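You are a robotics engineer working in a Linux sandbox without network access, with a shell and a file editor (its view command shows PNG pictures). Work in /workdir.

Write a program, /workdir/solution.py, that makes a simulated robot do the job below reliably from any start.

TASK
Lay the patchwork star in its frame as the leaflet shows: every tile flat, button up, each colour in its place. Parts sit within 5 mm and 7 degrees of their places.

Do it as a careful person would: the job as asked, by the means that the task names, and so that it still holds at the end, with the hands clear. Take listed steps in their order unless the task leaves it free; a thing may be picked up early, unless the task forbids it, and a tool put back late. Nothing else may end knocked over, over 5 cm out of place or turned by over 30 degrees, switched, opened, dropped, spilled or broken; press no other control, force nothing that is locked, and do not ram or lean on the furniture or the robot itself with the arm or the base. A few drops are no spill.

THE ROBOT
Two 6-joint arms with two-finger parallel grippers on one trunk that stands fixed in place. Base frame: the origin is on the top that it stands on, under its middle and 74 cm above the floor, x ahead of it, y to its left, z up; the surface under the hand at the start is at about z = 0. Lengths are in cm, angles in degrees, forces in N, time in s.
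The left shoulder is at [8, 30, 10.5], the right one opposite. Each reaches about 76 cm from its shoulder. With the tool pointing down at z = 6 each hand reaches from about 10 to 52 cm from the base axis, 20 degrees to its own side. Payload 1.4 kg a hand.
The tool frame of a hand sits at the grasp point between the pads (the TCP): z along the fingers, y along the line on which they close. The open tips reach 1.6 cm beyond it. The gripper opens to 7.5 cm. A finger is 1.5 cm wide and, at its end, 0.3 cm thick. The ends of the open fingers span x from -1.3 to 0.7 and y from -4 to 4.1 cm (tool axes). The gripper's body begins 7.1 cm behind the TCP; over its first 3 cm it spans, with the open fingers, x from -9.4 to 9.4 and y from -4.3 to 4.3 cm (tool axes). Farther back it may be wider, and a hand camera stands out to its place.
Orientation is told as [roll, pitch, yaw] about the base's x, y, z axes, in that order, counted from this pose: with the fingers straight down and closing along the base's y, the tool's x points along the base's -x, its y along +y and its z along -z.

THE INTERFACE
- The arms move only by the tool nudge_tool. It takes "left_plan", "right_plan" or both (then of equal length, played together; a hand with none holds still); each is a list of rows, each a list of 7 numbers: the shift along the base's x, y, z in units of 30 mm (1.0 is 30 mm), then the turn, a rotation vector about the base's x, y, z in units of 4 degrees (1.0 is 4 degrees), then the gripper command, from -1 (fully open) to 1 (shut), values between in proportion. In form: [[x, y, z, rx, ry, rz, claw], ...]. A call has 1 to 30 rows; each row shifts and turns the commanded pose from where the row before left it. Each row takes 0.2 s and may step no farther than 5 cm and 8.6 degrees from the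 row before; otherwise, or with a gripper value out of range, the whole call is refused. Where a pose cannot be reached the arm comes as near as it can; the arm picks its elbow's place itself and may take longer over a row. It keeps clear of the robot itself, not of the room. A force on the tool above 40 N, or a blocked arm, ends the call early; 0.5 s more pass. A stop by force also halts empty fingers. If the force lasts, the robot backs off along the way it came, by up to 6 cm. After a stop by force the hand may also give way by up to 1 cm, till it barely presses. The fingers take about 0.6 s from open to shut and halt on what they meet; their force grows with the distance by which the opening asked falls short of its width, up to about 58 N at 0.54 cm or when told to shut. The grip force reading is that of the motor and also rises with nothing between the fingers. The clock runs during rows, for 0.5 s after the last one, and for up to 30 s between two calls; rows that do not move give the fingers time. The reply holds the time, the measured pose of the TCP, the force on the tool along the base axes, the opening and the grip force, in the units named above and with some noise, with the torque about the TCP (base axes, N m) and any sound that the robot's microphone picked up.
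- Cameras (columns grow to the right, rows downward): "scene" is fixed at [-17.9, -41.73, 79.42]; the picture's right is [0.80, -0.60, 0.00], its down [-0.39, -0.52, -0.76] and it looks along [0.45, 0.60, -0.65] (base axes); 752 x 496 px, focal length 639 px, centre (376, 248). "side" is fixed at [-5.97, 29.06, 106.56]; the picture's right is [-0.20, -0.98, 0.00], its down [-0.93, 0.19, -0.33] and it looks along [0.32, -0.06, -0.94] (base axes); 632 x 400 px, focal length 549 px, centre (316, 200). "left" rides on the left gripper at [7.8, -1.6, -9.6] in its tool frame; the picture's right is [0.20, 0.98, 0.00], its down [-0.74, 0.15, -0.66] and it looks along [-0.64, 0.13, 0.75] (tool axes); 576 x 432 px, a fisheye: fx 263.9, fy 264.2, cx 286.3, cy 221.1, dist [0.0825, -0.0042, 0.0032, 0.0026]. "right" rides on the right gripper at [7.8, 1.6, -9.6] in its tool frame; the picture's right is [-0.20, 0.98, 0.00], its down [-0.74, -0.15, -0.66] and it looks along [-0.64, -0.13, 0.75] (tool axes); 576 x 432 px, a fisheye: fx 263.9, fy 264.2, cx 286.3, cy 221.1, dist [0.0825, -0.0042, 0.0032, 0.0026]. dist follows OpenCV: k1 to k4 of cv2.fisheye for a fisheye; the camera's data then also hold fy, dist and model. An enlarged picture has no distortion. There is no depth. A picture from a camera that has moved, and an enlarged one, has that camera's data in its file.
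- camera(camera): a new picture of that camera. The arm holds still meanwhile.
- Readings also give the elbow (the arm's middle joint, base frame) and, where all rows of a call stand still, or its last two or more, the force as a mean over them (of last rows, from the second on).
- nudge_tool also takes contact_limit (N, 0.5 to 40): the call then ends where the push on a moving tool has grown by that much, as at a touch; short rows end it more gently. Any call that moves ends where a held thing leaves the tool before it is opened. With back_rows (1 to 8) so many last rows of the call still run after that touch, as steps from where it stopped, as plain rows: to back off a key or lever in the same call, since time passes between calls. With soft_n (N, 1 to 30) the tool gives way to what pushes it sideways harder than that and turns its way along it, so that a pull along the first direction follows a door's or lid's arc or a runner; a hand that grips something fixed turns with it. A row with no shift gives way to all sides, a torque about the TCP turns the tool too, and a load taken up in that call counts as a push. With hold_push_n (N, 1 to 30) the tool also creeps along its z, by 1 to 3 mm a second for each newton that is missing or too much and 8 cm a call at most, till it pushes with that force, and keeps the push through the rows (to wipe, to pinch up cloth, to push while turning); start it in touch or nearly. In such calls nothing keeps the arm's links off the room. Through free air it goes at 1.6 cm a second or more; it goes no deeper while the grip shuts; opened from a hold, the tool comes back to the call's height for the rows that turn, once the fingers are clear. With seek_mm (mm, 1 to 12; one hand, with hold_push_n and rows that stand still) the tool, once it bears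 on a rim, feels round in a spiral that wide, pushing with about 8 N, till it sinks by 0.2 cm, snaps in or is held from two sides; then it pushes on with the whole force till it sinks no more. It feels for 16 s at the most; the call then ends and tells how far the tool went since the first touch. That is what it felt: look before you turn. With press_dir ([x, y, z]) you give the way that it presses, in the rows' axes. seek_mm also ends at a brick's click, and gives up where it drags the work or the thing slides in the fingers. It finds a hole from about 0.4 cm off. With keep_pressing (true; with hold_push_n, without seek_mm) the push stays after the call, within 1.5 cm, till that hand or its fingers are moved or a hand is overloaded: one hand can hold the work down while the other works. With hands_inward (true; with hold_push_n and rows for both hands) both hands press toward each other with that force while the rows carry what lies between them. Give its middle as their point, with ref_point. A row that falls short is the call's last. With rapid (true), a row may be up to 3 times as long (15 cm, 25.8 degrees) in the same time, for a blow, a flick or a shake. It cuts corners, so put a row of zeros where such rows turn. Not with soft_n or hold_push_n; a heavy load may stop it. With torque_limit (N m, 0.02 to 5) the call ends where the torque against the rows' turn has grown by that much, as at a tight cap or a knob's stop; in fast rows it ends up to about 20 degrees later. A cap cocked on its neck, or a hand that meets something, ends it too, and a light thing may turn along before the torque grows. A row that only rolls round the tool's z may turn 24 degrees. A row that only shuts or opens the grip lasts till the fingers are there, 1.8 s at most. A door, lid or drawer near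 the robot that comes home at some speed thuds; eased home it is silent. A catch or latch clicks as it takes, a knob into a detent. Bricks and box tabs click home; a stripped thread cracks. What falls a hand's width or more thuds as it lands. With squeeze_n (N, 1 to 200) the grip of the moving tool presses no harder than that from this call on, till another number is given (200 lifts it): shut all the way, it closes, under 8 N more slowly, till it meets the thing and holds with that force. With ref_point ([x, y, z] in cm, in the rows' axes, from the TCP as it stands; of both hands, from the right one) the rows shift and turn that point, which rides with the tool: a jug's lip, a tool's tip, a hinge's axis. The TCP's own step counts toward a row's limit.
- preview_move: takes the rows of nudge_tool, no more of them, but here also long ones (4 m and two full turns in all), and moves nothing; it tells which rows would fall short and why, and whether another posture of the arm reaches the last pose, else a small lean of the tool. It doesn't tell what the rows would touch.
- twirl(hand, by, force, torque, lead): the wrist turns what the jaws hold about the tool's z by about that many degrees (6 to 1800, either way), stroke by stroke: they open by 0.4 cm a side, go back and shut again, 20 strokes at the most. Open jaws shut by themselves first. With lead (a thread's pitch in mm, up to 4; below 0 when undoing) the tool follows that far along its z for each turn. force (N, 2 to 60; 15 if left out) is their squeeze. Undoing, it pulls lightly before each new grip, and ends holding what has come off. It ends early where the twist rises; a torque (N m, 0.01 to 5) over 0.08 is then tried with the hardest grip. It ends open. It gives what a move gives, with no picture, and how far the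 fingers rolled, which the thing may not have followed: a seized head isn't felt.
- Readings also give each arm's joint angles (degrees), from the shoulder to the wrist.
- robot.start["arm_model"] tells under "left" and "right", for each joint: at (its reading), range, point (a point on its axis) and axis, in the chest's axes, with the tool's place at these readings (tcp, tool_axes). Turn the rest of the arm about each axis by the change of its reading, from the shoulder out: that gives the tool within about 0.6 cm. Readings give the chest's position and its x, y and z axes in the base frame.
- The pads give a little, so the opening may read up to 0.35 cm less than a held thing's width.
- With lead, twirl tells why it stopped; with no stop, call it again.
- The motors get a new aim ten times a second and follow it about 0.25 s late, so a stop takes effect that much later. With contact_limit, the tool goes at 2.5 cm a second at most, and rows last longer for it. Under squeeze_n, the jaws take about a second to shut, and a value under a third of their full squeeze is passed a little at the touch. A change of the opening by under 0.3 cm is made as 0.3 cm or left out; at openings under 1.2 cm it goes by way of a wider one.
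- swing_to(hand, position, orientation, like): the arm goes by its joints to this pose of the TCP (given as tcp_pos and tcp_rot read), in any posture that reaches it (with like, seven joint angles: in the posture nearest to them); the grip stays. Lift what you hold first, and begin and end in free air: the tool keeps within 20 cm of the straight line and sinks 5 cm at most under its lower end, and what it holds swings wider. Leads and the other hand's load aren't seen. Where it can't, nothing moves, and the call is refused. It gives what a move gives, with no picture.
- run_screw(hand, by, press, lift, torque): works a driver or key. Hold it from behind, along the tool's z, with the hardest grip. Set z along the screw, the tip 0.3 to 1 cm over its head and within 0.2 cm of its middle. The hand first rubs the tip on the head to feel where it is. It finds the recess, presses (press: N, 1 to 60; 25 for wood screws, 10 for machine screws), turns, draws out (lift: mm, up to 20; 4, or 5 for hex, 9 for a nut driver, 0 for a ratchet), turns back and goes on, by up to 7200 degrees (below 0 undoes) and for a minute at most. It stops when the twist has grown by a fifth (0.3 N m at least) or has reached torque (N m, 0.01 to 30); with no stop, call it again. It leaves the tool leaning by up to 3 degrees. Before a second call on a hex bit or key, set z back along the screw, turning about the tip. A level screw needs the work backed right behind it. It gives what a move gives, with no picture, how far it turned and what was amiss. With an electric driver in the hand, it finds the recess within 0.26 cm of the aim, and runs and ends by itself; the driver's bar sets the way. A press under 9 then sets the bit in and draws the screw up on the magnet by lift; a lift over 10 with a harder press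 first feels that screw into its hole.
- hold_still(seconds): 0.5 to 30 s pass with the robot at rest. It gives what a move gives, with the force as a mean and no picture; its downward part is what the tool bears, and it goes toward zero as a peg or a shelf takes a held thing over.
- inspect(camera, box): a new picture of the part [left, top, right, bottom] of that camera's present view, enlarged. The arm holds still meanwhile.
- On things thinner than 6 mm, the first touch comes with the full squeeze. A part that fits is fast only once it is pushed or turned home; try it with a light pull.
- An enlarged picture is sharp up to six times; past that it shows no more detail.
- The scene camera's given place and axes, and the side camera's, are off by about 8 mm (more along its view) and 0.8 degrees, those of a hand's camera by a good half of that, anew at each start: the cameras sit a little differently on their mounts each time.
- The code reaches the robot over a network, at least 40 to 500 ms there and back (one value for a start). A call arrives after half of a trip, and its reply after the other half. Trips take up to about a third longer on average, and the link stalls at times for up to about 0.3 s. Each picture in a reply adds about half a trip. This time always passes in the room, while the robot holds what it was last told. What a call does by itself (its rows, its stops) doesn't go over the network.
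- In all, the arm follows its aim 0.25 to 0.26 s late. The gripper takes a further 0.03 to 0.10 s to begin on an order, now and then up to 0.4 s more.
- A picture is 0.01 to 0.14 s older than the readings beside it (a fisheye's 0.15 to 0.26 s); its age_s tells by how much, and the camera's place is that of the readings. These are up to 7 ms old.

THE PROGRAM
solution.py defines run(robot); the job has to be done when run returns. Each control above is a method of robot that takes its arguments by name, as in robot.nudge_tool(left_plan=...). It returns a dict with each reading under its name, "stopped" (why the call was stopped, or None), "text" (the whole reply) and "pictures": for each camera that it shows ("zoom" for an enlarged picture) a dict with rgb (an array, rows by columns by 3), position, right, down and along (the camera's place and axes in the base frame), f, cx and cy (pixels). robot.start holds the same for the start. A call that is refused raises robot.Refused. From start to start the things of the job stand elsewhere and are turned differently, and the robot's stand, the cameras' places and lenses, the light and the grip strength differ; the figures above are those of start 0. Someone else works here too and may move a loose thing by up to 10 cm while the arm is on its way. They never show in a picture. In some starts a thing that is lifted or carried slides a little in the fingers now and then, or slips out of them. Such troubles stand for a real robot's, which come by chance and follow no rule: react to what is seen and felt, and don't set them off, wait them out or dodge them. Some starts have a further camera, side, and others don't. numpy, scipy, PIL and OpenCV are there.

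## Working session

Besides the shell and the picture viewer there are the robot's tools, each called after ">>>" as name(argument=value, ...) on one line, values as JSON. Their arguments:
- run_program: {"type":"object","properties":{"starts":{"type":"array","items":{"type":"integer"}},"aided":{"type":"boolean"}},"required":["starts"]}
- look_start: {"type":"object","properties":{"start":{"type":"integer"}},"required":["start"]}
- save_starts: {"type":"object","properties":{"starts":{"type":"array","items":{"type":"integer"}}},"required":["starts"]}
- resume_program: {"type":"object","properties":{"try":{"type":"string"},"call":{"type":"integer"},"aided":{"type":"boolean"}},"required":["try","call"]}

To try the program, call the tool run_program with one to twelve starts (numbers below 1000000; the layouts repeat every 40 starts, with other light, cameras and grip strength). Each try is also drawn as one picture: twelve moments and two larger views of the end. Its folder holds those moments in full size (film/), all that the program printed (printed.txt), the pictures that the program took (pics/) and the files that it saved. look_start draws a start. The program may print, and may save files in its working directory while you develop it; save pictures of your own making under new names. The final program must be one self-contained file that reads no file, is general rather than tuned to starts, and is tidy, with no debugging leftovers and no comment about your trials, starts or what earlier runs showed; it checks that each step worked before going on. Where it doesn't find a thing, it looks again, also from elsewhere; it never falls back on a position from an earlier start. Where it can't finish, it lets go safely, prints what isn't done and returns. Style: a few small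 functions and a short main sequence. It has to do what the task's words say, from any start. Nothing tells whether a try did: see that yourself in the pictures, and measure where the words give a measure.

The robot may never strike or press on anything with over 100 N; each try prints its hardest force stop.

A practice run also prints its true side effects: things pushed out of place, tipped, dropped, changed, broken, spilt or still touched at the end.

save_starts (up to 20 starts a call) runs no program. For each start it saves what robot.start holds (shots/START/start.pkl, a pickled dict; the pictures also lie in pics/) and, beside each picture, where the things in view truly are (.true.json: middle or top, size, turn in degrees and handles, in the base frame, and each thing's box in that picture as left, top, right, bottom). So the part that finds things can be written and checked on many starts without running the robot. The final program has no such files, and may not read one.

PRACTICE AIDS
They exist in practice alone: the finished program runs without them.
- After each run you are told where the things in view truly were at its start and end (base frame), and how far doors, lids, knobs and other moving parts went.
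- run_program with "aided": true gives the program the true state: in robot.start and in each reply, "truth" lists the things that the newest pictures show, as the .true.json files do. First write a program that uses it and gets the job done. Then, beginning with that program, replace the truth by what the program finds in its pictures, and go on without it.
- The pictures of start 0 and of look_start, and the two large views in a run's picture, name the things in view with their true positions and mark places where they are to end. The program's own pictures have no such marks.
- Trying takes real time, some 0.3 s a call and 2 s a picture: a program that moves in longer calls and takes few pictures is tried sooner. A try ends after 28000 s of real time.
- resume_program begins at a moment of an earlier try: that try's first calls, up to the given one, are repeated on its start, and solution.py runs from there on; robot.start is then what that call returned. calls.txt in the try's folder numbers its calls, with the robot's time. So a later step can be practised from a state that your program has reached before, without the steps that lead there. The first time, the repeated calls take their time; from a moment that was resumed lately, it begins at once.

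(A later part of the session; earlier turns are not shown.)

View /workdir/out/a.png

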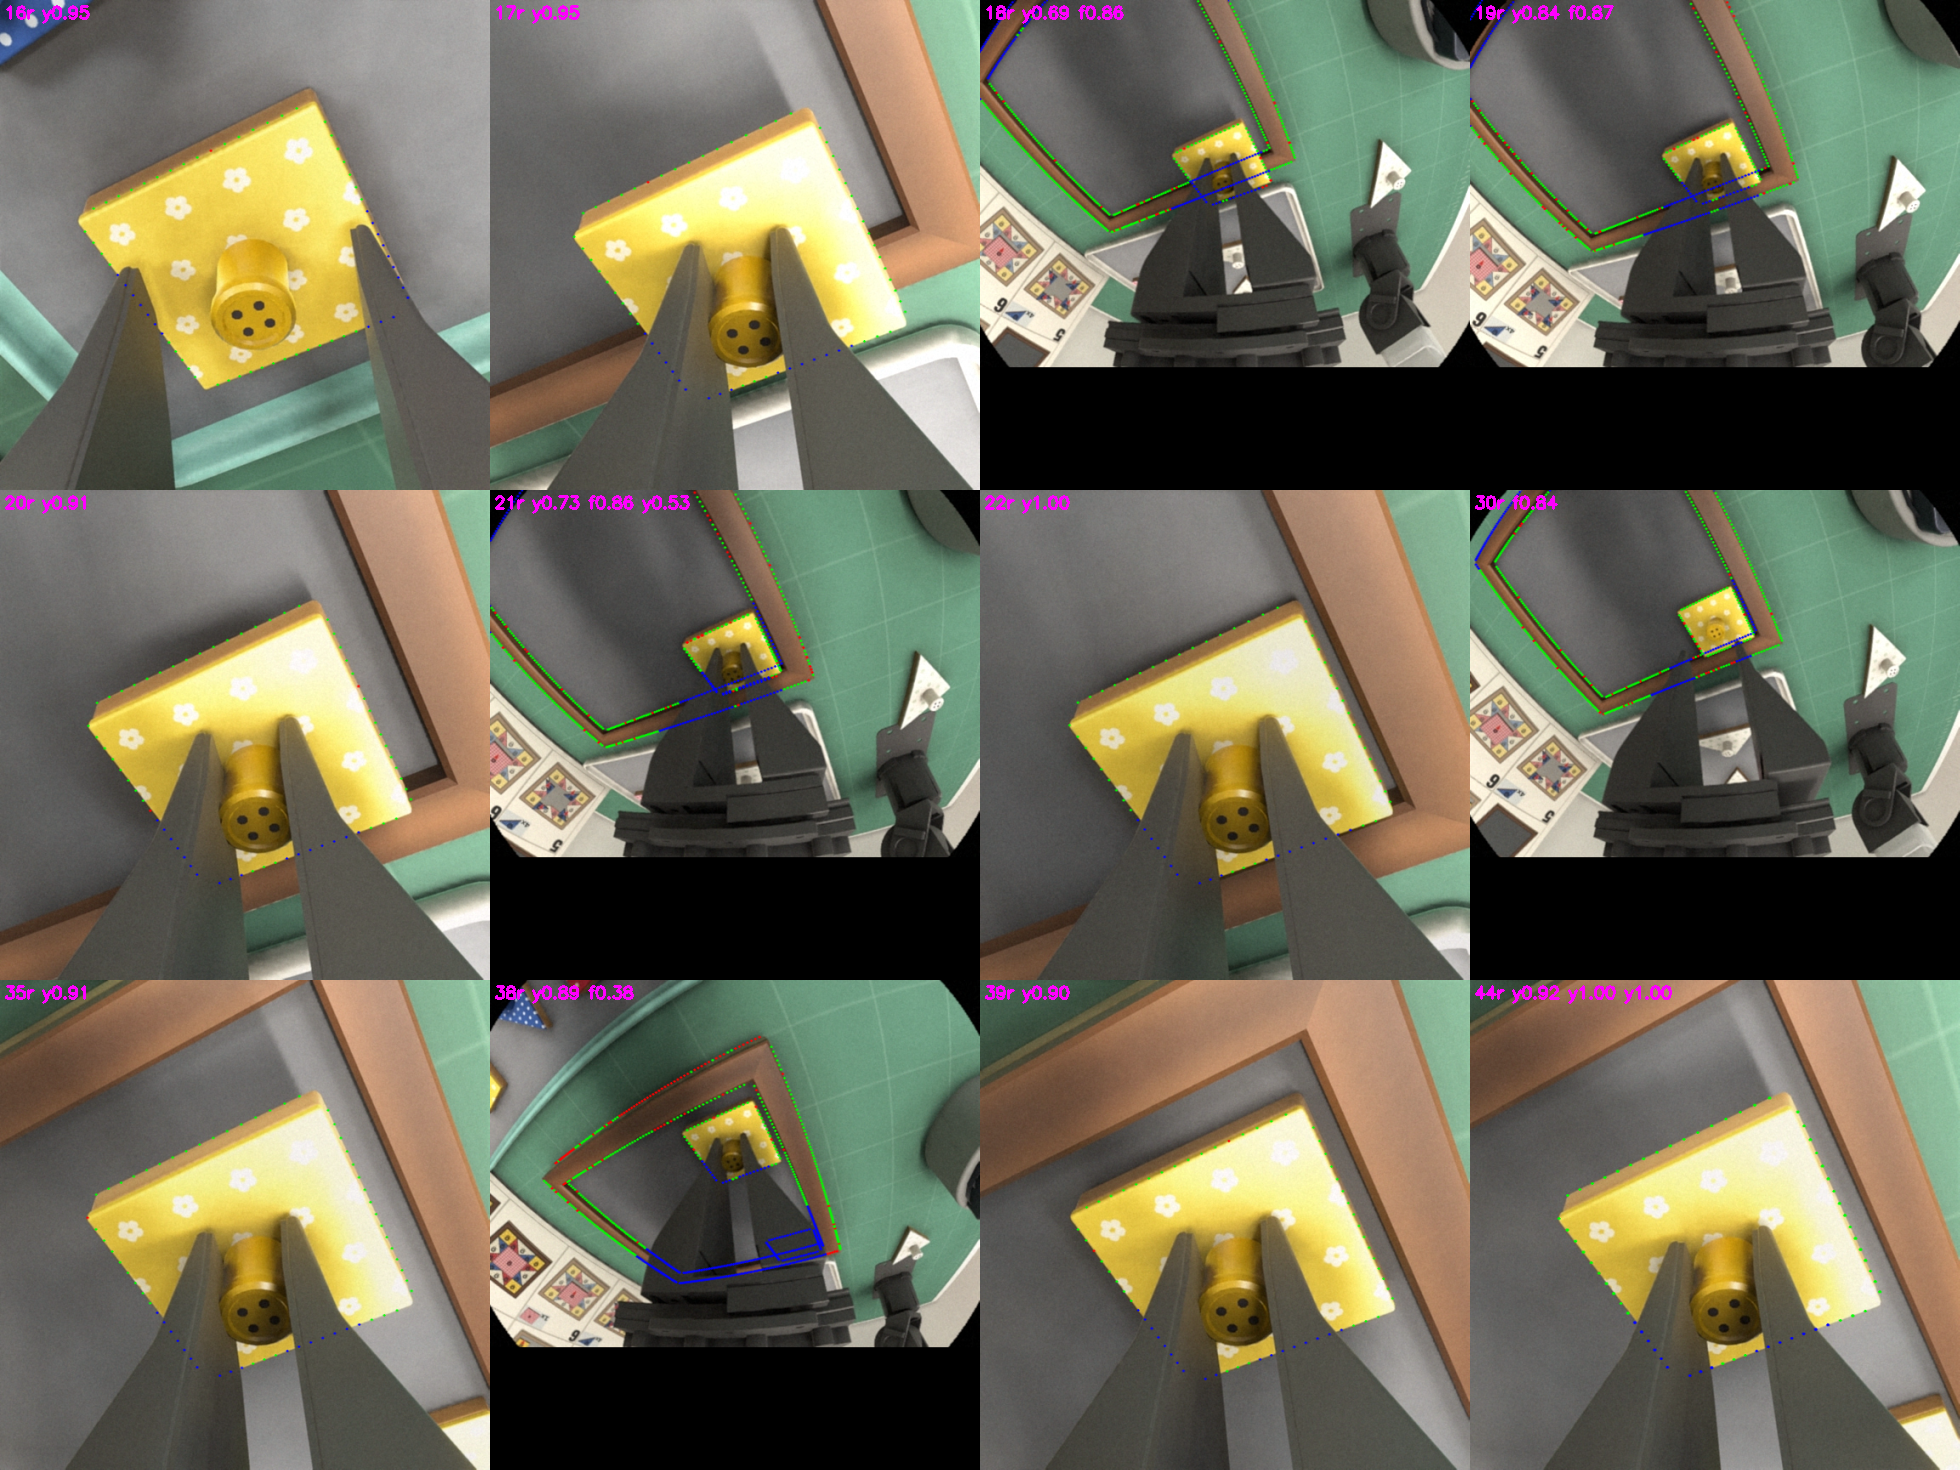

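```bash
cd /workdir; ls; ls src dev runs; cat build.sh; wc src/*.py; cat src/a_geo.py
```

```text
__pycache__
build.sh
dev
out
pics
runs
shots
solution.py
src
start0
dev:
arm.py
base.py
cam.py
ctl.py
e7.py
f1.py
fing.py
fing2.py
kin.py
leaf.py
lib.py
montage.py
only.py
plan0.py
show.py
t1.py
t2.py
t3.py
t4.py
t5.py
t6.py
t6b.py
t7.py
t_det.py
view.py
vis.py

runs:
002_start1
004_start0
005_start0
005_start8
006_start0
006_start6
007_start0
008_start6

src:
a_geo.py
b_vis.py
c_hand.py
d_arm.py
e_task.py
z_dev.py
#!/bin/bash
cd /workdir/src
if [ "$1" = final ]; then cat [a-y]_*.py | grep -v '# DEV$' > ../solution.py; else cat [a-z]_*.py $2 > ../solution.py; fi
python -m py_compile ../solution.py && wc -l ../solution.py
   98   449  3402 src/a_geo.py
  232  1694 12163 src/b_vis.py
   20   148  1040 src/c_hand.py
  191  1197  9837 src/d_arm.py
  289  1496 12636 src/e_task.py
   40   242  2452 src/z_dev.py
  870  5226 41530 total
"""Lays the patchwork star tile by tile, in the leaflet's order, guided by the hand cameras."""
from itertools import product
from types import SimpleNamespace as Record

import cv2
import numpy as np
from numpy.linalg import inv, norm
from scipy.ndimage import gaussian_filter1d
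from scipy.optimize import linear_sum_assignment
from scipy.spatial.transform import Rotation

# ---------------------------------------------------------------- poses (4 x 4; cm and degrees)


def shift(x=0, y=0, z=0):
    M = np.eye(4)
    M[:3, 3] = x, y, z
    return M


def turn(axis, angle):
    i, j = dict(x=(1, 2), y=(2, 0), z=(0, 1))[axis]
    c, s = np.cos(np.radians(angle)), np.sin(np.radians(angle))
    M = np.eye(4)
    M[[i, i, j, j], [i, j, i, j]] = c, -s, s, c
    return M


def flat(x, y, z, yaw):
    return shift(x, y, z) @ turn('z', yaw)


def from_vector(v):
    M = shift(*v[:3])
    M[:3, :3] = Rotation.from_rotvec(v[3:], degrees=True).as_matrix()
    return M


def to_vector(M):
    return np.r_[M[:3, 3], Rotation.from_matrix(M[:3, :3]).as_rotvec(degrees=True)]


def yaw_of(M):
    return np.degrees(np.arctan2(M[1, 0] - M[0, 1], M[0, 0] + M[1, 1]))


def apart(A, B):
    return norm(A[:2, 3] - B[:2, 3])


def moved(M, points):
    return np.asarray(points) @ M[:3, :3].T + M[:3, 3]


def unit(v):
    return v / norm(v, axis=-1, keepdims=True)


def at_height(points, z):
    return np.c_[points, np.full(len(points), z)]


def square(half):
    return half * np.array([[1., -1], [1, 1], [-1, 1], [-1, -1]])


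def circle(radius, n=12):
    angles = np.arange(n) * 2 * np.pi / n
    return radius * np.c_[np.cos(angles), np.sin(angles)]


# ---------------------------------------------------------------- the kit, as the leaflet shows it

INNER, OUTER, FLOOR, RIM = 9.0, 10.6, 1.4, 2.0
THICK, BUTTON_RADIUS, BUTTON_TOP = 0.9, 0.75, 2.4
POINT = np.array([[0, 0], [4.4, 0], [0, 4.4]]) - 1.29
SHAPE = dict(yellow=square(2.22), white=np.array([[-4.43, 1.83], [0, -2.6], [4.43, 1.83]]), red=POINT, blue=POINT,
             pink=square(4.47))
SYMMETRY = dict(yellow=90, white=360, red=360, blue=360, pink=90, frame=90)
TINT = dict(yellow=(0.6, 0.4, -0.4), white=(0.7, 0.3, 0), red=(1, -0.5, 0), blue=(-0.3, 0, 1), pink=(1, 0, 0),
            frame=(1, -1, -0.5), finger=(0, -1, 0))

NOMINAL = dict(yellow=flat(6.75, 6.75, FLOOR, 0), white=flat(0, 7.14, FLOOR, 0), red=flat(-3.19, 5.81, FLOOR, 0),
               blue=flat(3.19, 5.81, FLOOR, 90), pink=flat(0, 0, FLOOR, 0))
SLOTS = {(kind, side): turn('z', 90 * side) @ pose
         for kind, pose in NOMINAL.items() for side in range(1 if kind == 'pink' else 4)}

# A tile comes down clear of its neighbours and is then slid outward, a little beyond its place, so
# that the middle stays as wide as it can be. The white one enters askew, the pink one corner first.
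ROUTE = dict(
    yellow=[shift(-0.5, -0.5, 0.2), shift(0.13, 0.13, 0.2), shift(0.13, 0.13, -0.15)],
    white=[shift(0, 0.1, 0.2) @ turn('z', 15) @ shift(0, -1.83), shift(0, -1.2, 0.2), shift(0, 0.15, 0.2),
           shift(0, 0.15, -0.15)],
    red=[shift(0.4, -0.9, 0.2), shift(-0.08, 0.2, 0.2), shift(-0.08, 0.2, -0.15)],
    blue=[shift(-0.9, 0.4, 0.2), shift(0.2, -0.08, 0.2), shift(0.2, -0.08, -0.15)],
    pink=[from_vector([-0.15, -0.15, 1.15, -3.5, 3.5, 0]), from_vector([0.13, 0.13, 1.15, -3.5, 3.5, 0]),
          shift(0.1, 0.1, 0.5), shift(0.05, 0.05, -0.15)])
```

```bash
cd /workdir; cat src/b_vis.py src/c_hand.py
```

```text
# ---------------------------------------------------------------- seeing


class Picture:
    """A hand camera's picture, with its pose and a mask of what shows the table."""

    def __init__(self, data):
        self.rgb = data['rgb'].astype(np.float32)
        self.focal = np.array([data['f'], data.get('fy', data['f'])])
        self.centre = np.array([data['cx'], data['cy']])
        self.fisheye = data['dist'] if data.get('model') == 'fisheye' else None
        axes = Rotation.from_matrix(np.transpose([data['right'], data['down'], data['along']]))
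        self.pose = from_vector(np.r_[data['position'], axes.as_rotvec(degrees=True)])
        v, u = np.indices(self.rgb.shape[:2])
        radius = np.hypot(u - self.centre[0], v - self.centre[1])
        self.clear = np.uint8(radius < (np.inf if self.fisheye is None else 1.15 * self.focal[0]))

    def project(self, points):
        P = moved(inv(self.pose), points)
        if self.fisheye is None:
            return P[..., :2] / np.maximum(P[..., 2:], 0.5) * self.focal + self.centre
        r = np.hypot(P[..., 0], P[..., 1]) + 1e-9
        t = np.minimum(np.arctan2(r, P[..., 2]), 1.4)
        bent = t * np.polyval([*self.fisheye[::-1], 1], t * t)
        return P[..., :2] * (bent / r)[..., None] * self.focal + self.centre

    def cover(self, mask, pose, corners):
        """Blanks out what a convex body with these corners hides."""
        points = moved(pose, (corners[:, None] + corners).reshape(-1, 3) / 2)
        cv2.fillConvexPoly(mask, cv2.convexHull(np.int32(np.round(self.project(points)))), 0)


def sample(image, uv):
    uv = uv.astype(np.float32)
    return cv2.remap(image, uv[..., 0], uv[..., 1], cv2.INTER_LINEAR)


def prism(points, low, high):
    return np.vstack([at_height(points, low), at_height(points, high)])


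def along(a, b, margin=0.3):
    """Points on the edge from a to b, each with the edge's direction."""
    steps = np.arange(margin, norm(b - a) - margin, 0.25)[:, None]
    return np.c_[a + steps * unit(b - a), np.tile(unit(b - a), (len(steps), 1))]


def outline(kind, eye):
    """The edges of a thing's colour as seen from eye, with the colour on their left."""
    if kind == 'frame':
        loops = [(square(OUTER), RIM, 0), (square(INNER)[::-1], RIM, FLOOR)]
    else:
        loops = [(SHAPE[kind], THICK, THICK)]
    edges = []
    for corners, top, foot in loops:
        for a, b in zip(corners, np.roll(corners, -1, 0)):
            facing = np.linalg.det([b - a, eye[:2] - a]) < 0
            edges.append(along(*at_height([a, b], foot if facing else top)))
    return edges


def free_of(pic, tiles):
    """Masks of what these tiles leave in sight, and of what their buttons alone do."""
    beside, over = pic.clear.copy(), pic.clear.copy()
    for kind, pose in tiles:
        pic.cover(beside, pose, prism(SHAPE[kind] * 1.06, 0, THICK))
        pic.cover(over, pose, prism(circle(BUTTON_RADIUS), THICK, BUTTON_TOP))
    return beside & over, over


def find_edges(pic, masks, backing, points, ways, tints, reach):
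    """Searches across each edge point for the sharpest fall of its tint."""
    uv = pic.project(points)
    tangent = (pic.project(points + 0.01 * ways) - uv) * 100
    normal = unit(tangent)[:, ::-1] * [-1, 1]
    scale = pic.focal[0] / norm(points - pic.pose[:3, 3], axis=1)
    span = np.maximum(reach * scale, 3)
    steps = np.linspace(-1.5, 1.5, 31)
    line = uv[:, None] + (span[:, None] * steps)[..., None] * normal[:, None]
    tint = sum(sample(pic.rgb, line + s * tangent[:, None]) for s in (-0.16, -0.08, 0, 0.08, 0.16)) / 5
    fall = -gaussian_filter1d((tint * tints[:, None]).sum(2), 1.5, axis=1, order=1)
    free = np.where(backing[:, None], sample(masks[0], line), sample(masks[1], line)) > 0
    best = 4 + (fall * free * np.exp(-0.5 * steps ** 2))[:, 4:-4].argmax(1)
    a, b, c = (fall[np.arange(len(uv)), best + k] for k in (-1, 0, 1))
    offset = steps[best] + 0.1 * np.clip(0.5 * (c - a) / np.maximum(2 * b - a - c, 1e-6), -1, 1)
    return Record(uv=uv + (offset * span)[:, None] * normal, normal=normal, scale=scale, shown=free[:, 11:20].all(1),
                  found=(b > 1.5) & (b >= a) & (b >= c))


def fit(pic, kind, pose, slack, reach, riders=(), edges=None):
    """Fits a thing's pose, and the places of the tiles that ride on it, to the edges in a picture.

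    slack tells how far the pose may be off along and about its axes, reach how far to search (cm).
    Gives the pose, the riders' poses and, for each thing, the share of each edge that shows and that fits.
    """
    kinds = [kind] + [k for k, _ in riders]
    places = [np.eye(4)] + [M for _, M in riders]
    edges = [edges] if edges else [outline(k, (inv(pose @ M) @ pic.pose)[:3, 3]) for k, M in zip(kinds, places)]
    marks = [np.vstack(e) for e in edges]
    owner = np.repeat(np.arange(len(kinds)), [len(m) for m in marks])
    tints = np.array([TINT[k] for k in kinds])[owner]
    slack = np.r_[slack, [0.25, 0.25, 4] * len(riders)]
    x = np.zeros(len(slack))

    def placed(x):
        return [M @ flat(a, b, 0, c) for M, (a, b, c) in zip(places, np.r_[0, 0, 0, x[6:]].reshape(-1, 3))]

    def points(x, ahead=0):
        local = [moved(M, m[:, :3] + ahead * m[:, 3:]) for M, m in zip(placed(x), marks)]
        return moved(pose @ from_vector(x[:6]), np.vstack(local))

    for reach in np.geomspace(reach, 0.1, 5):
        masks = free_of(pic, [(k, pose @ from_vector(x[:6]) @ M) for k, M in zip(kinds, placed(x)) if k in SHAPE])
        seen = find_edges(pic, masks, (owner == 0) & bool(riders), points(x), points(x, 1) - points(x), tints, reach)

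        def misses(x):
            return ((pic.project(points(x)) - seen.uv) * seen.normal).sum(1) / np.hypot(0.04 * seen.scale, 0.9)

        miss, J = misses(x), np.zeros((len(owner), len(x)))
        for k in range(min(len(x), 9)):
            columns = [k] if k < 6 else np.arange(k, len(x), 3)
            nudged = x + 0.01 * np.isin(np.arange(len(x)), columns)
            J[np.arange(len(owner)), k if k < 6 else k + 3 * np.maximum(owner - 1, 0)] += (misses(nudged) - miss) * 100
        for width in reach * np.array([20, 10, 7, 5, 5]):
            weight = seen.shown * seen.found / (1 + (miss / width) ** 2)
            step = -np.linalg.solve(J.T * weight @ J + np.diag(slack ** -2.), J.T * weight @ miss + x / slack ** 2)
            x, miss = x + step, miss + J @ step
    good = seen.shown & seen.found & (abs(miss) < 1.3)
    cuts = np.cumsum([len(e) for thing in edges for e in thing])[:-1]
    shares = np.array([[s.mean(), g.mean()] for s, g in zip(np.split(seen.shown, cuts), np.split(good, cuts))])
    shares = np.split(shares, np.cumsum([len(thing) for thing in edges])[:-1])
    DEBUG.update(seen=seen, good=good, miss=miss, owner=owner, uv=pic.project(points(x)), cuts=cuts)  # DEV
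    return Record(pose=pose @ from_vector(x[:6]), riders=placed(x)[1:], shares=shares)


def likeness(kind, rgb):
    """How much each pixel has the kind's colour."""
    r, g, b = np.moveaxis(np.log(rgb + 12), -1, 0)
    if kind == 'yellow':
        return np.clip(np.minimum(r, g) - b, 0, 0.5) + 0.5 * g
    if kind == 'white':
        return np.minimum(np.minimum(r, g), b)
    if kind == 'red':
        return np.clip(r - g - np.maximum(g - b, 0), 0, 0.7)
    if kind == 'blue':
        return np.clip(b - np.maximum(r, g), 0, 0.4)
    if kind == 'pink':
        return r + 0.5 * np.clip(r - g, -0.2, 0.3) - np.maximum(g - b, 0)
    return np.clip(np.minimum(r - g, 2 * (g - b) + 0.05), 0, 0.3)


def template(kind, yaw, grain):
    """Masks of the kind's shape, and of the shape with its surroundings, from above."""
    half = int(grain * (16.5 if kind == 'frame' else norm(SHAPE[kind], axis=1).max() + 1))
    size = (2 * half + 1,) * 2
    shape = np.zeros(np.multiply(size, 4), np.uint8)
    for corners, ink in [(square(OUTER), 255), (square(INNER), 0)] if kind == 'frame' else [(SHAPE[kind], 255)]:
        corners = (corners @ turn('z', yaw)[:2, :2].T)[:, ::-1]
        cv2.fillConvexPoly(shape, np.int32((corners * grain + half + 0.5) * 64 - 8), ink, shift=4)
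    wide = cv2.dilate(shape, cv2.getStructuringElement(cv2.MORPH_ELLIPSE, (2 * int(grain * 3.6) + 1,) * 2))
    return [np.float32(cv2.resize(m, size, interpolation=cv2.INTER_AREA)) / 255 for m in (shape, wide)]


def candidates(pic, kind, plane, spread):
    """Rough poses, best first, at which a thing on this plane and near its origin matches the picture."""
    grain, top, least, size = (1.5, RIM, 0.3, 16) if kind == 'frame' else (3, THICK, 0.5, 7)
    steps = np.arange(-spread - size, spread + size, 1 / grain)
    grid = np.stack(np.meshgrid(steps, steps, [top], indexing='ij'), -1)[:, :, 0]
    uv, eye = pic.project(moved(plane, grid)), (inv(plane) @ pic.pose)[:3, 3] - [0, 0, top]
    shown = sample(pic.clear, uv) * (norm(grid[..., :2] - eye[:2], axis=-1) < 2.5 * eye[2])
    value = likeness(kind, sample(cv2.GaussianBlur(pic.rgb, (0, 0), 0.07 * pic.focal[0] / max(eye[2], 8)), uv))
    value -= value.mean()
    sums = np.float32(np.dstack([shown, shown * value, shown * value ** 2]))
    best, yaws = np.zeros(shown.shape), np.zeros(shown.shape)
    for yaw in range(0, SYMMETRY[kind], 5 if kind in ('frame', 'pink') else 10):
        shape, wide = template(kind, yaw, grain)
        inside, total, _ = cv2.split(cv2.filter2D(sums, -1, shape, borderType=cv2.BORDER_CONSTANT))
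        n, first, second = cv2.split(cv2.filter2D(sums, -1, wide, borderType=cv2.BORDER_CONSTANT) + 1e-3)
        spreads = (inside - inside ** 2 / n) * (second - first ** 2 / n + 0.03 ** 2 * n)
        score = (total - inside * first / n) / np.sqrt(np.maximum(spreads, 1e-6))
        score *= (n > least * wide.sum()) & (inside > least * shape.sum())
        yaws[score > best] = yaw
        best = np.maximum(best, score)
    best *= norm(grid[..., :2], axis=-1) < spread
    peaks = np.argwhere((best == cv2.dilate(best, np.ones((9, 9)))) & (best > (0.35 if kind == 'frame' else 0.5)))
    peaks = sorted(peaks, key=lambda p: -best[tuple(p)])[:12]
    return [plane @ flat(*grid[i, j, :2], 0, yaws[i, j] - SYMMETRY[kind] * (yaws[i, j] > SYMMETRY[kind] / 2))
            for i, j in peaks]


def quality(kind, shares):
    """How well the worst edge fits, from 0 to 1; nothing if too little of the thing shows."""
    shown, good = shares[:4].T
    enough = (shown > 0.25).sum() >= 2 if kind == 'frame' else shown.mean() > 0.4 and (shown > 0.15).sum() >= 3
    return enough * ((good + 0.15) / (shown + 0.15)).min()


def has_colour(pic, kind, pose):
    """Whether the fabric of the tile at this pose is of the kind's colour."""
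    rims = np.vstack([along(a, b)[:, :3] for a, b in zip(*(at_height(np.roll(SHAPE[kind] * 0.8, k, 0), THICK)
                                                             for k in (0, 1)))])
    uv = pic.project(moved(pose, rims))[None]
    shown = sample(pic.clear, uv) > 0
    if not shown.any():
        return False
    r, g, b = np.median(np.log(sample(pic.rgb, uv)[shown] + 12), axis=0)
    return dict(yellow=g - b > 0.12 and r - g < 0.3, white=abs(r - g) < 0.2 and abs(g - b) < 0.25, red=r - g > 0.4,
                blue=b - r > 0.25, pink=-0.1 < r - g < 0.7 and g - b < 0.2)[kind]


def tile_at(pic, kind, guess, slack, reach=0.6):
    """The tile that fits the picture near a guess, or None."""
    found = fit(pic, kind, guess, slack, reach)
    score = quality(kind, found.shares[0])
    DEV_fit(pic, kind, guess, found, score)  # DEV
    if score > 0.55 and has_colour(pic, kind, found.pose):
        return Record(kind=kind, pose=found.pose, score=score * found.shares[0][:, 0].mean())


def tiles_near(pic, kind, plane, spread, slack=(1, 1, 0.8, 2.5, 2.5, 8)):
    """The tiles of a kind that lie around the plane's origin, best first."""
    tiles = []
    found = [tile_at(pic, kind, guess, slack) for guess in candidates(pic, kind, plane, spread)]
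    for tile in sorted(filter(None, found), key=lambda t: -t.score):
        if not any(overlap(tile, other) for other in tiles):
            tiles.append(tile)
    return tiles


def overlap(a, b):
    return apart(a.pose, b.pose) < (6 if a.kind == b.kind == 'pink' else 2.8)


def finger_edges(opening):
    """The fingers' silhouette in the tool's frame, as the hand camera sees it."""
    rim = np.array([[-3.24, 0.1, -1.49], [-2.03, 0.03, -0.07], [-0.54, 0, 1.55], [0.41, 0, 1.56], [0.62, 0.2, 1.63],
                    [0.58, 0.74, -1.16], [0.59, 1.52, -3.04]]) + [0, opening / 2, 0]
    edges = []
    for line in (rim[::-1], rim * [1, -1, 1]):
        edges += [along(a, b, 0.1) for a, b in zip(line, line[1:])]
    return edges


def cover_hand(pic, tool, opening):
    """Masks the fingers and the gripper's body."""
    rings = [(1.72, -0.7, 0.7, 0.32), (-1.1, -3.0, 0.7, 0.85), (-4.6, -5.5, 0.7, 2.5), (-7.1, -6.0, 0.7, 2.5)]
    for side, (low, high) in product((1, -1), zip(rings, rings[1:])):
        pic.cover(pic.clear, tool, np.array([(x, side * (opening / 2 + y), z) for z, back, front, wide in (low, high)
                                             for x in (back, front) for y in (-0.08, wide)]))
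    if pic.fisheye is not None:
        pic.clear[int(pic.centre[1] + 0.4 * pic.focal[1]):] = 0
```

```bash
cd /workdir; cat src/d_arm.py
```

```text
# ---------------------------------------------------------------- the arms

DOWN = np.diag([-1., 1, -1, 1])
UPPER_ARM, FOREARM, LINK, SHOULDER = 26.4, 25.22, 7.4, 2.0
WRIST = shift(-4.4, 0, -16.62)
LOWEST, HIGHEST = np.array([-148, -80, 10, -160, -85, -118]), np.array([148, 110, 161, 11.7, 85, 118])
FRICTION = np.array([[-0.4, -1.3, -1.1, -0.8, -0.75, -0.8], [0.4, 0.95, 0.6, 0.8, 0.75, 0.8]])
NEAR_ENOUGH = np.array([0.05, 0.06, 0.07, 0.1, 0.12, 0.2])
WIDE, NARROW, CLEAR_HEIGHT = 7.5, 3.6, 8.0


class Trouble(Exception):
    """A step did not work out as it should."""


class Arm:
    """One arm with its gripper and camera. Its joints trail their command, which therefore leads them."""

    def __init__(self, robot, side):
        self.robot, self.side, self.sign = robot, side, 1 if side == 'left' else -1
        self.base = shift(6, 30 * self.sign, 10.5)
        self.read(robot.start)
        self.command, self.claw, self.lead = self.joints, -1, FRICTION.copy()
        self.mounts, self.mount, self.held, self.parked = [], None, None, False
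        self.view = self.develop(robot.start['pictures'][side])

    def read(self, reply):
        roll, pitch, yaw = reply[self.side + '_tcp_rot']
        self.tool = flat(*reply[self.side + '_tcp_pos'], yaw) @ turn('y', pitch) @ turn('x', roll) @ DOWN
        self.opening, self.joints = reply[self.side + '_gripper_width'], self.inverse(self.tool)

    def forward(self, q):
        return (self.base @ turn('z', q[0]) @ shift(SHOULDER) @ turn('y', q[1]) @ shift(z=UPPER_ARM) @ turn('y', q[2])
                @ shift(z=FOREARM) @ turn('y', q[3] - 90) @ shift(z=-LINK) @ turn('x', q[4]) @ turn('z', q[5])
                @ DOWN @ inv(WRIST))

    def inverse(self, tool):
        wrist = inv(self.base) @ tool @ WRIST @ DOWN
        heading = np.arctan2(wrist[1, 3], wrist[0, 3])
        W = turn('z', -np.degrees(heading)) @ wrist
        lean = np.arctan2(-W[0, 2], W[2, 2])
        r, z = W[0, 3] - SHOULDER - LINK * np.sin(lean), W[2, 3] + LINK * np.cos(lean)
        elbow = np.arccos(np.clip((r * r + z * z - UPPER_ARM ** 2 - FOREARM ** 2) / (2 * UPPER_ARM * FOREARM), -1, 1))
        rise = np.arctan2(z, r) + np.arctan2(FOREARM * np.sin(elbow), UPPER_ARM + FOREARM * np.cos(elbow))
        return np.degrees([heading, np.pi / 2 - rise, elbow, rise - elbow - lean, -np.arcsin(W[1, 2]),
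                           np.arctan2(W[1, 0], W[1, 1])])

    def solve(self, tool):
        """Joint angles for a pose; where the wrist can't bend so far, the tool leans outward."""
        x, y, z = tool[:3, 3]
        pivot = flat(x, y, z, self.inverse(tool)[0])
        for lean in np.arange(0, 60, 0.5):
            q = self.inverse(pivot @ turn('y', -lean) @ inv(pivot) @ tool)
            if q[3] < HIGHEST[3] - 1.5:
                break
        return np.clip(q, LOWEST + 2, HIGHEST - 1.5)

    def strain(self, tool):
        """How awkward a pose is; infinite where the arm would have no room left to correct it."""
        q = self.inverse(tool)
        room = np.minimum(q - LOWEST, HIGHEST - q) - [5, 5, 2, 3.5, 5, 7]
        cramped = apart(tool @ shift(7.8, 0, -9.6), self.base) - 9
        if room.min() < 0 or cramped < 0 or apart(tool, self.base) < 10:
            return np.inf
        return (q[5] / 110) ** 2 + np.exp(-room[3] / 2) + np.exp(-room[2] / 2) + 2 * np.exp(-cramped)

    def row(self, start, end):
        return [*(end[:3, 3] - start[:3, 3]) / 3, *to_vector(end @ inv(start))[3:] / 4, self.claw]

    def reaches(self, tool):
        """Whether the robot finds this pose clear of itself."""
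        row = self.row(self.forward(self.command), self.forward(self.solve(tool)))
        return self.robot.preview_move(**{self.side + '_plan': [list(map(float, row))]})['text'].startswith('every')

    def send(self, aims, pace=1.0, rest=2, **options):
        """Plays a line through these joint angles."""
        rows = []
        for aim in aims:
            for n in range(1, 200):
                poses = [self.forward(q) for q in np.linspace(self.command, aim, n + 1)]
                steps = np.array([self.row(a, b) for a, b in zip(poses, poses[1:])])
                if norm(steps[:, :3], axis=1).max() < pace and norm(steps[:, 3:6], axis=1).max() < 2:
                    break
            rows, self.command = rows + steps.tolist(), aim
        rows += [[0.] * 6 + [float(self.claw)]] * rest
        for i in range(0, len(rows), 30):
            reply = self.robot.nudge_tool(**{self.side + '_plan': rows[i:i + 30]}, **options)
            self.read(reply)
            DEV_move(self, reply)  # DEV
            if reply['stopped'] or abs(self.command - self.joints).max() > 6 and i + 30 >= len(rows):
                self.recover()
                raise Trouble(f"the {self.side} arm was held up ({reply['stopped']})")

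    def recover(self):
        """After a stop the command is unknown: lifts the hand and sets the command anew."""
        self.read(self.robot.nudge_tool(**{self.side + '_plan': [[0, 0, 0.5, 0, 0, 0, float(self.claw)]] * 3}))
        roll, pitch, yaw = Rotation.from_matrix((self.tool @ DOWN)[:3, :3]).as_euler('xyz', degrees=True)
        self.command = self.joints
        try:
            self.read(self.robot.swing_to(hand=self.side, position=self.tool[:3, 3].tolist(),
                                          orientation=[roll, pitch, yaw]))
        except self.robot.Refused:
            pass

    def drive(self, path, pace=1.0, learn=True):
        """Moves through these joint angles, each joint led by what its friction takes."""
        aims, start = [], self.joints
        for end in path:
            way = np.sign(end - start) * (abs(end - start) > NEAR_ENOUGH)
            lead = np.where(way > 0, self.lead[1], np.where(way < 0, self.lead[0], self.lead.mean(0)))
            aims, start = aims + [start + 0.8 * lead, end + lead], end
        self.parked = False
        self.send(np.clip(aims, LOWEST + 0.2, HIGHEST - 0.2), pace)
        if learn:
            self.lead += 0.5 * (self.command - self.joints - self.lead) * [way < 0, way > 0]
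            self.lead = np.clip(self.lead, FRICTION - 0.8, FRICTION + 0.8)

    def go(self, tool, within=0.1, tries=4, pace=0.5, learn=True):
        """Goes straight to a nearby pose, and corrects till the readings agree."""
        q = self.solve(tool)
        for _ in range(tries):
            if mismatch(self.tool, self.forward(q)) < within:
                break
            self.drive([q], pace, learn)
        DEV_go(self, tool)  # DEV

    def travel(self, tool):
        """Goes up, round the arm's own base on a level, and down to a pose in the air."""
        level = max(self.tool[2, 3], tool[2, 3], CLEAR_HEIGHT)
        out, back = (self.solve(self.roomy(M, level)) for M in (self.tool, tool))
        arc = [self.forward(q) for q in np.linspace(out, back, 2 + int(abs(back - out)[:3].max() / 15))]
        path = [self.joints]
        for M in [shift(z=level - M[2, 3]) @ M for M in [self.tool, *arc, tool]] + [tool]:
            if mismatch(M, self.forward(path[-1])) > 0.4 and abs(self.solve(M) - path[-1]).max() > 0.8:
                path.append(self.solve(M))
        self.drive(path[1:] or [self.solve(tool)])

    def roomy(self, tool, level):
        """The nearest pose at this level that is far enough out for the hand to turn."""
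        outward = unit(tool[:2, 3] - self.base[:2, 3]) * max(18 - apart(tool, self.base), 0)
        return shift(*outward, level - tool[2, 3]) @ tool

    def park(self):
        if not self.parked:
            self.travel(self.base @ turn('z', 25 * self.sign) @ shift(22, 0, 5) @ turn('y', -10) @ DOWN)
            self.parked = True

    def ease(self):
        """Takes the lead out of the command, so that the arm presses on nothing."""
        self.send([self.joints + self.lead.mean(0)], rest=1)

    def grip(self, opening):
        self.claw = 1 - 2 * opening / WIDE
        self.send([], rest=4 if opening else 7, squeeze_n=30)

    def develop(self, data):
        """A picture, placed by where it shows the open fingers and with the hand masked."""
        pic = Picture(data)
        if pic.fisheye is not None and self.opening > WIDE - 0.3 or self.mount is None:
            fingers = Picture(data)
            fingers.pose, fingers.rgb = inv(self.tool) @ pic.pose, 60 * np.log(np.clip(pic.rgb, 20, 140))
            found = fit(fingers, 'finger', np.eye(4), [0.5] * 3 + [0.4] * 3, 1.2, edges=finger_edges(self.opening))
            self.mounts.append(to_vector(inv(found.pose) @ fingers.pose))
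            self.mount = from_vector(np.median(self.mounts, axis=0))
        if pic.fisheye is not None:
            grey = np.median(pic.rgb[375:400, 240:330], axis=(0, 1))
            self.balance = grey.mean() / grey
        pic.pose, pic.rgb = self.tool @ self.mount, np.float32(pic.rgb * self.balance)
        cover_hand(pic, self.tool, self.opening)
        DEV_pic(self, data, pic)  # DEV
        return pic

    def look(self):
        self.view = self.develop(self.robot.camera(camera=self.side)['pictures'][self.side])
        return self.view

    def zoom(self, kind, pose):
        """An enlarged picture of the tile at this pose."""
        uv = self.view.project(moved(self.view.pose @ inv(self.tool @ self.mount) @ pose, at_height(SHAPE[kind], THICK)))
        half = min(np.ptp(uv, axis=0).max() / 2 + 22, 200)
        u, v = np.clip((uv.min(0) + uv.max(0)) / 2, half, np.array(self.view.clear.shape[::-1]) - half)
        box = [int(u - half), int(v - half), int(u + half), int(v + half)]
        return self.develop(self.robot.inspect(camera=self.side, box=box)['pictures']['zoom'])


def mismatch(A, B):
    """The distance between two poses, with their turn counted at a tile's rim."""
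    v = to_vector(inv(A) @ B)
    return np.hypot(norm(v[:3]), 0.06 * norm(v[3:]))
```

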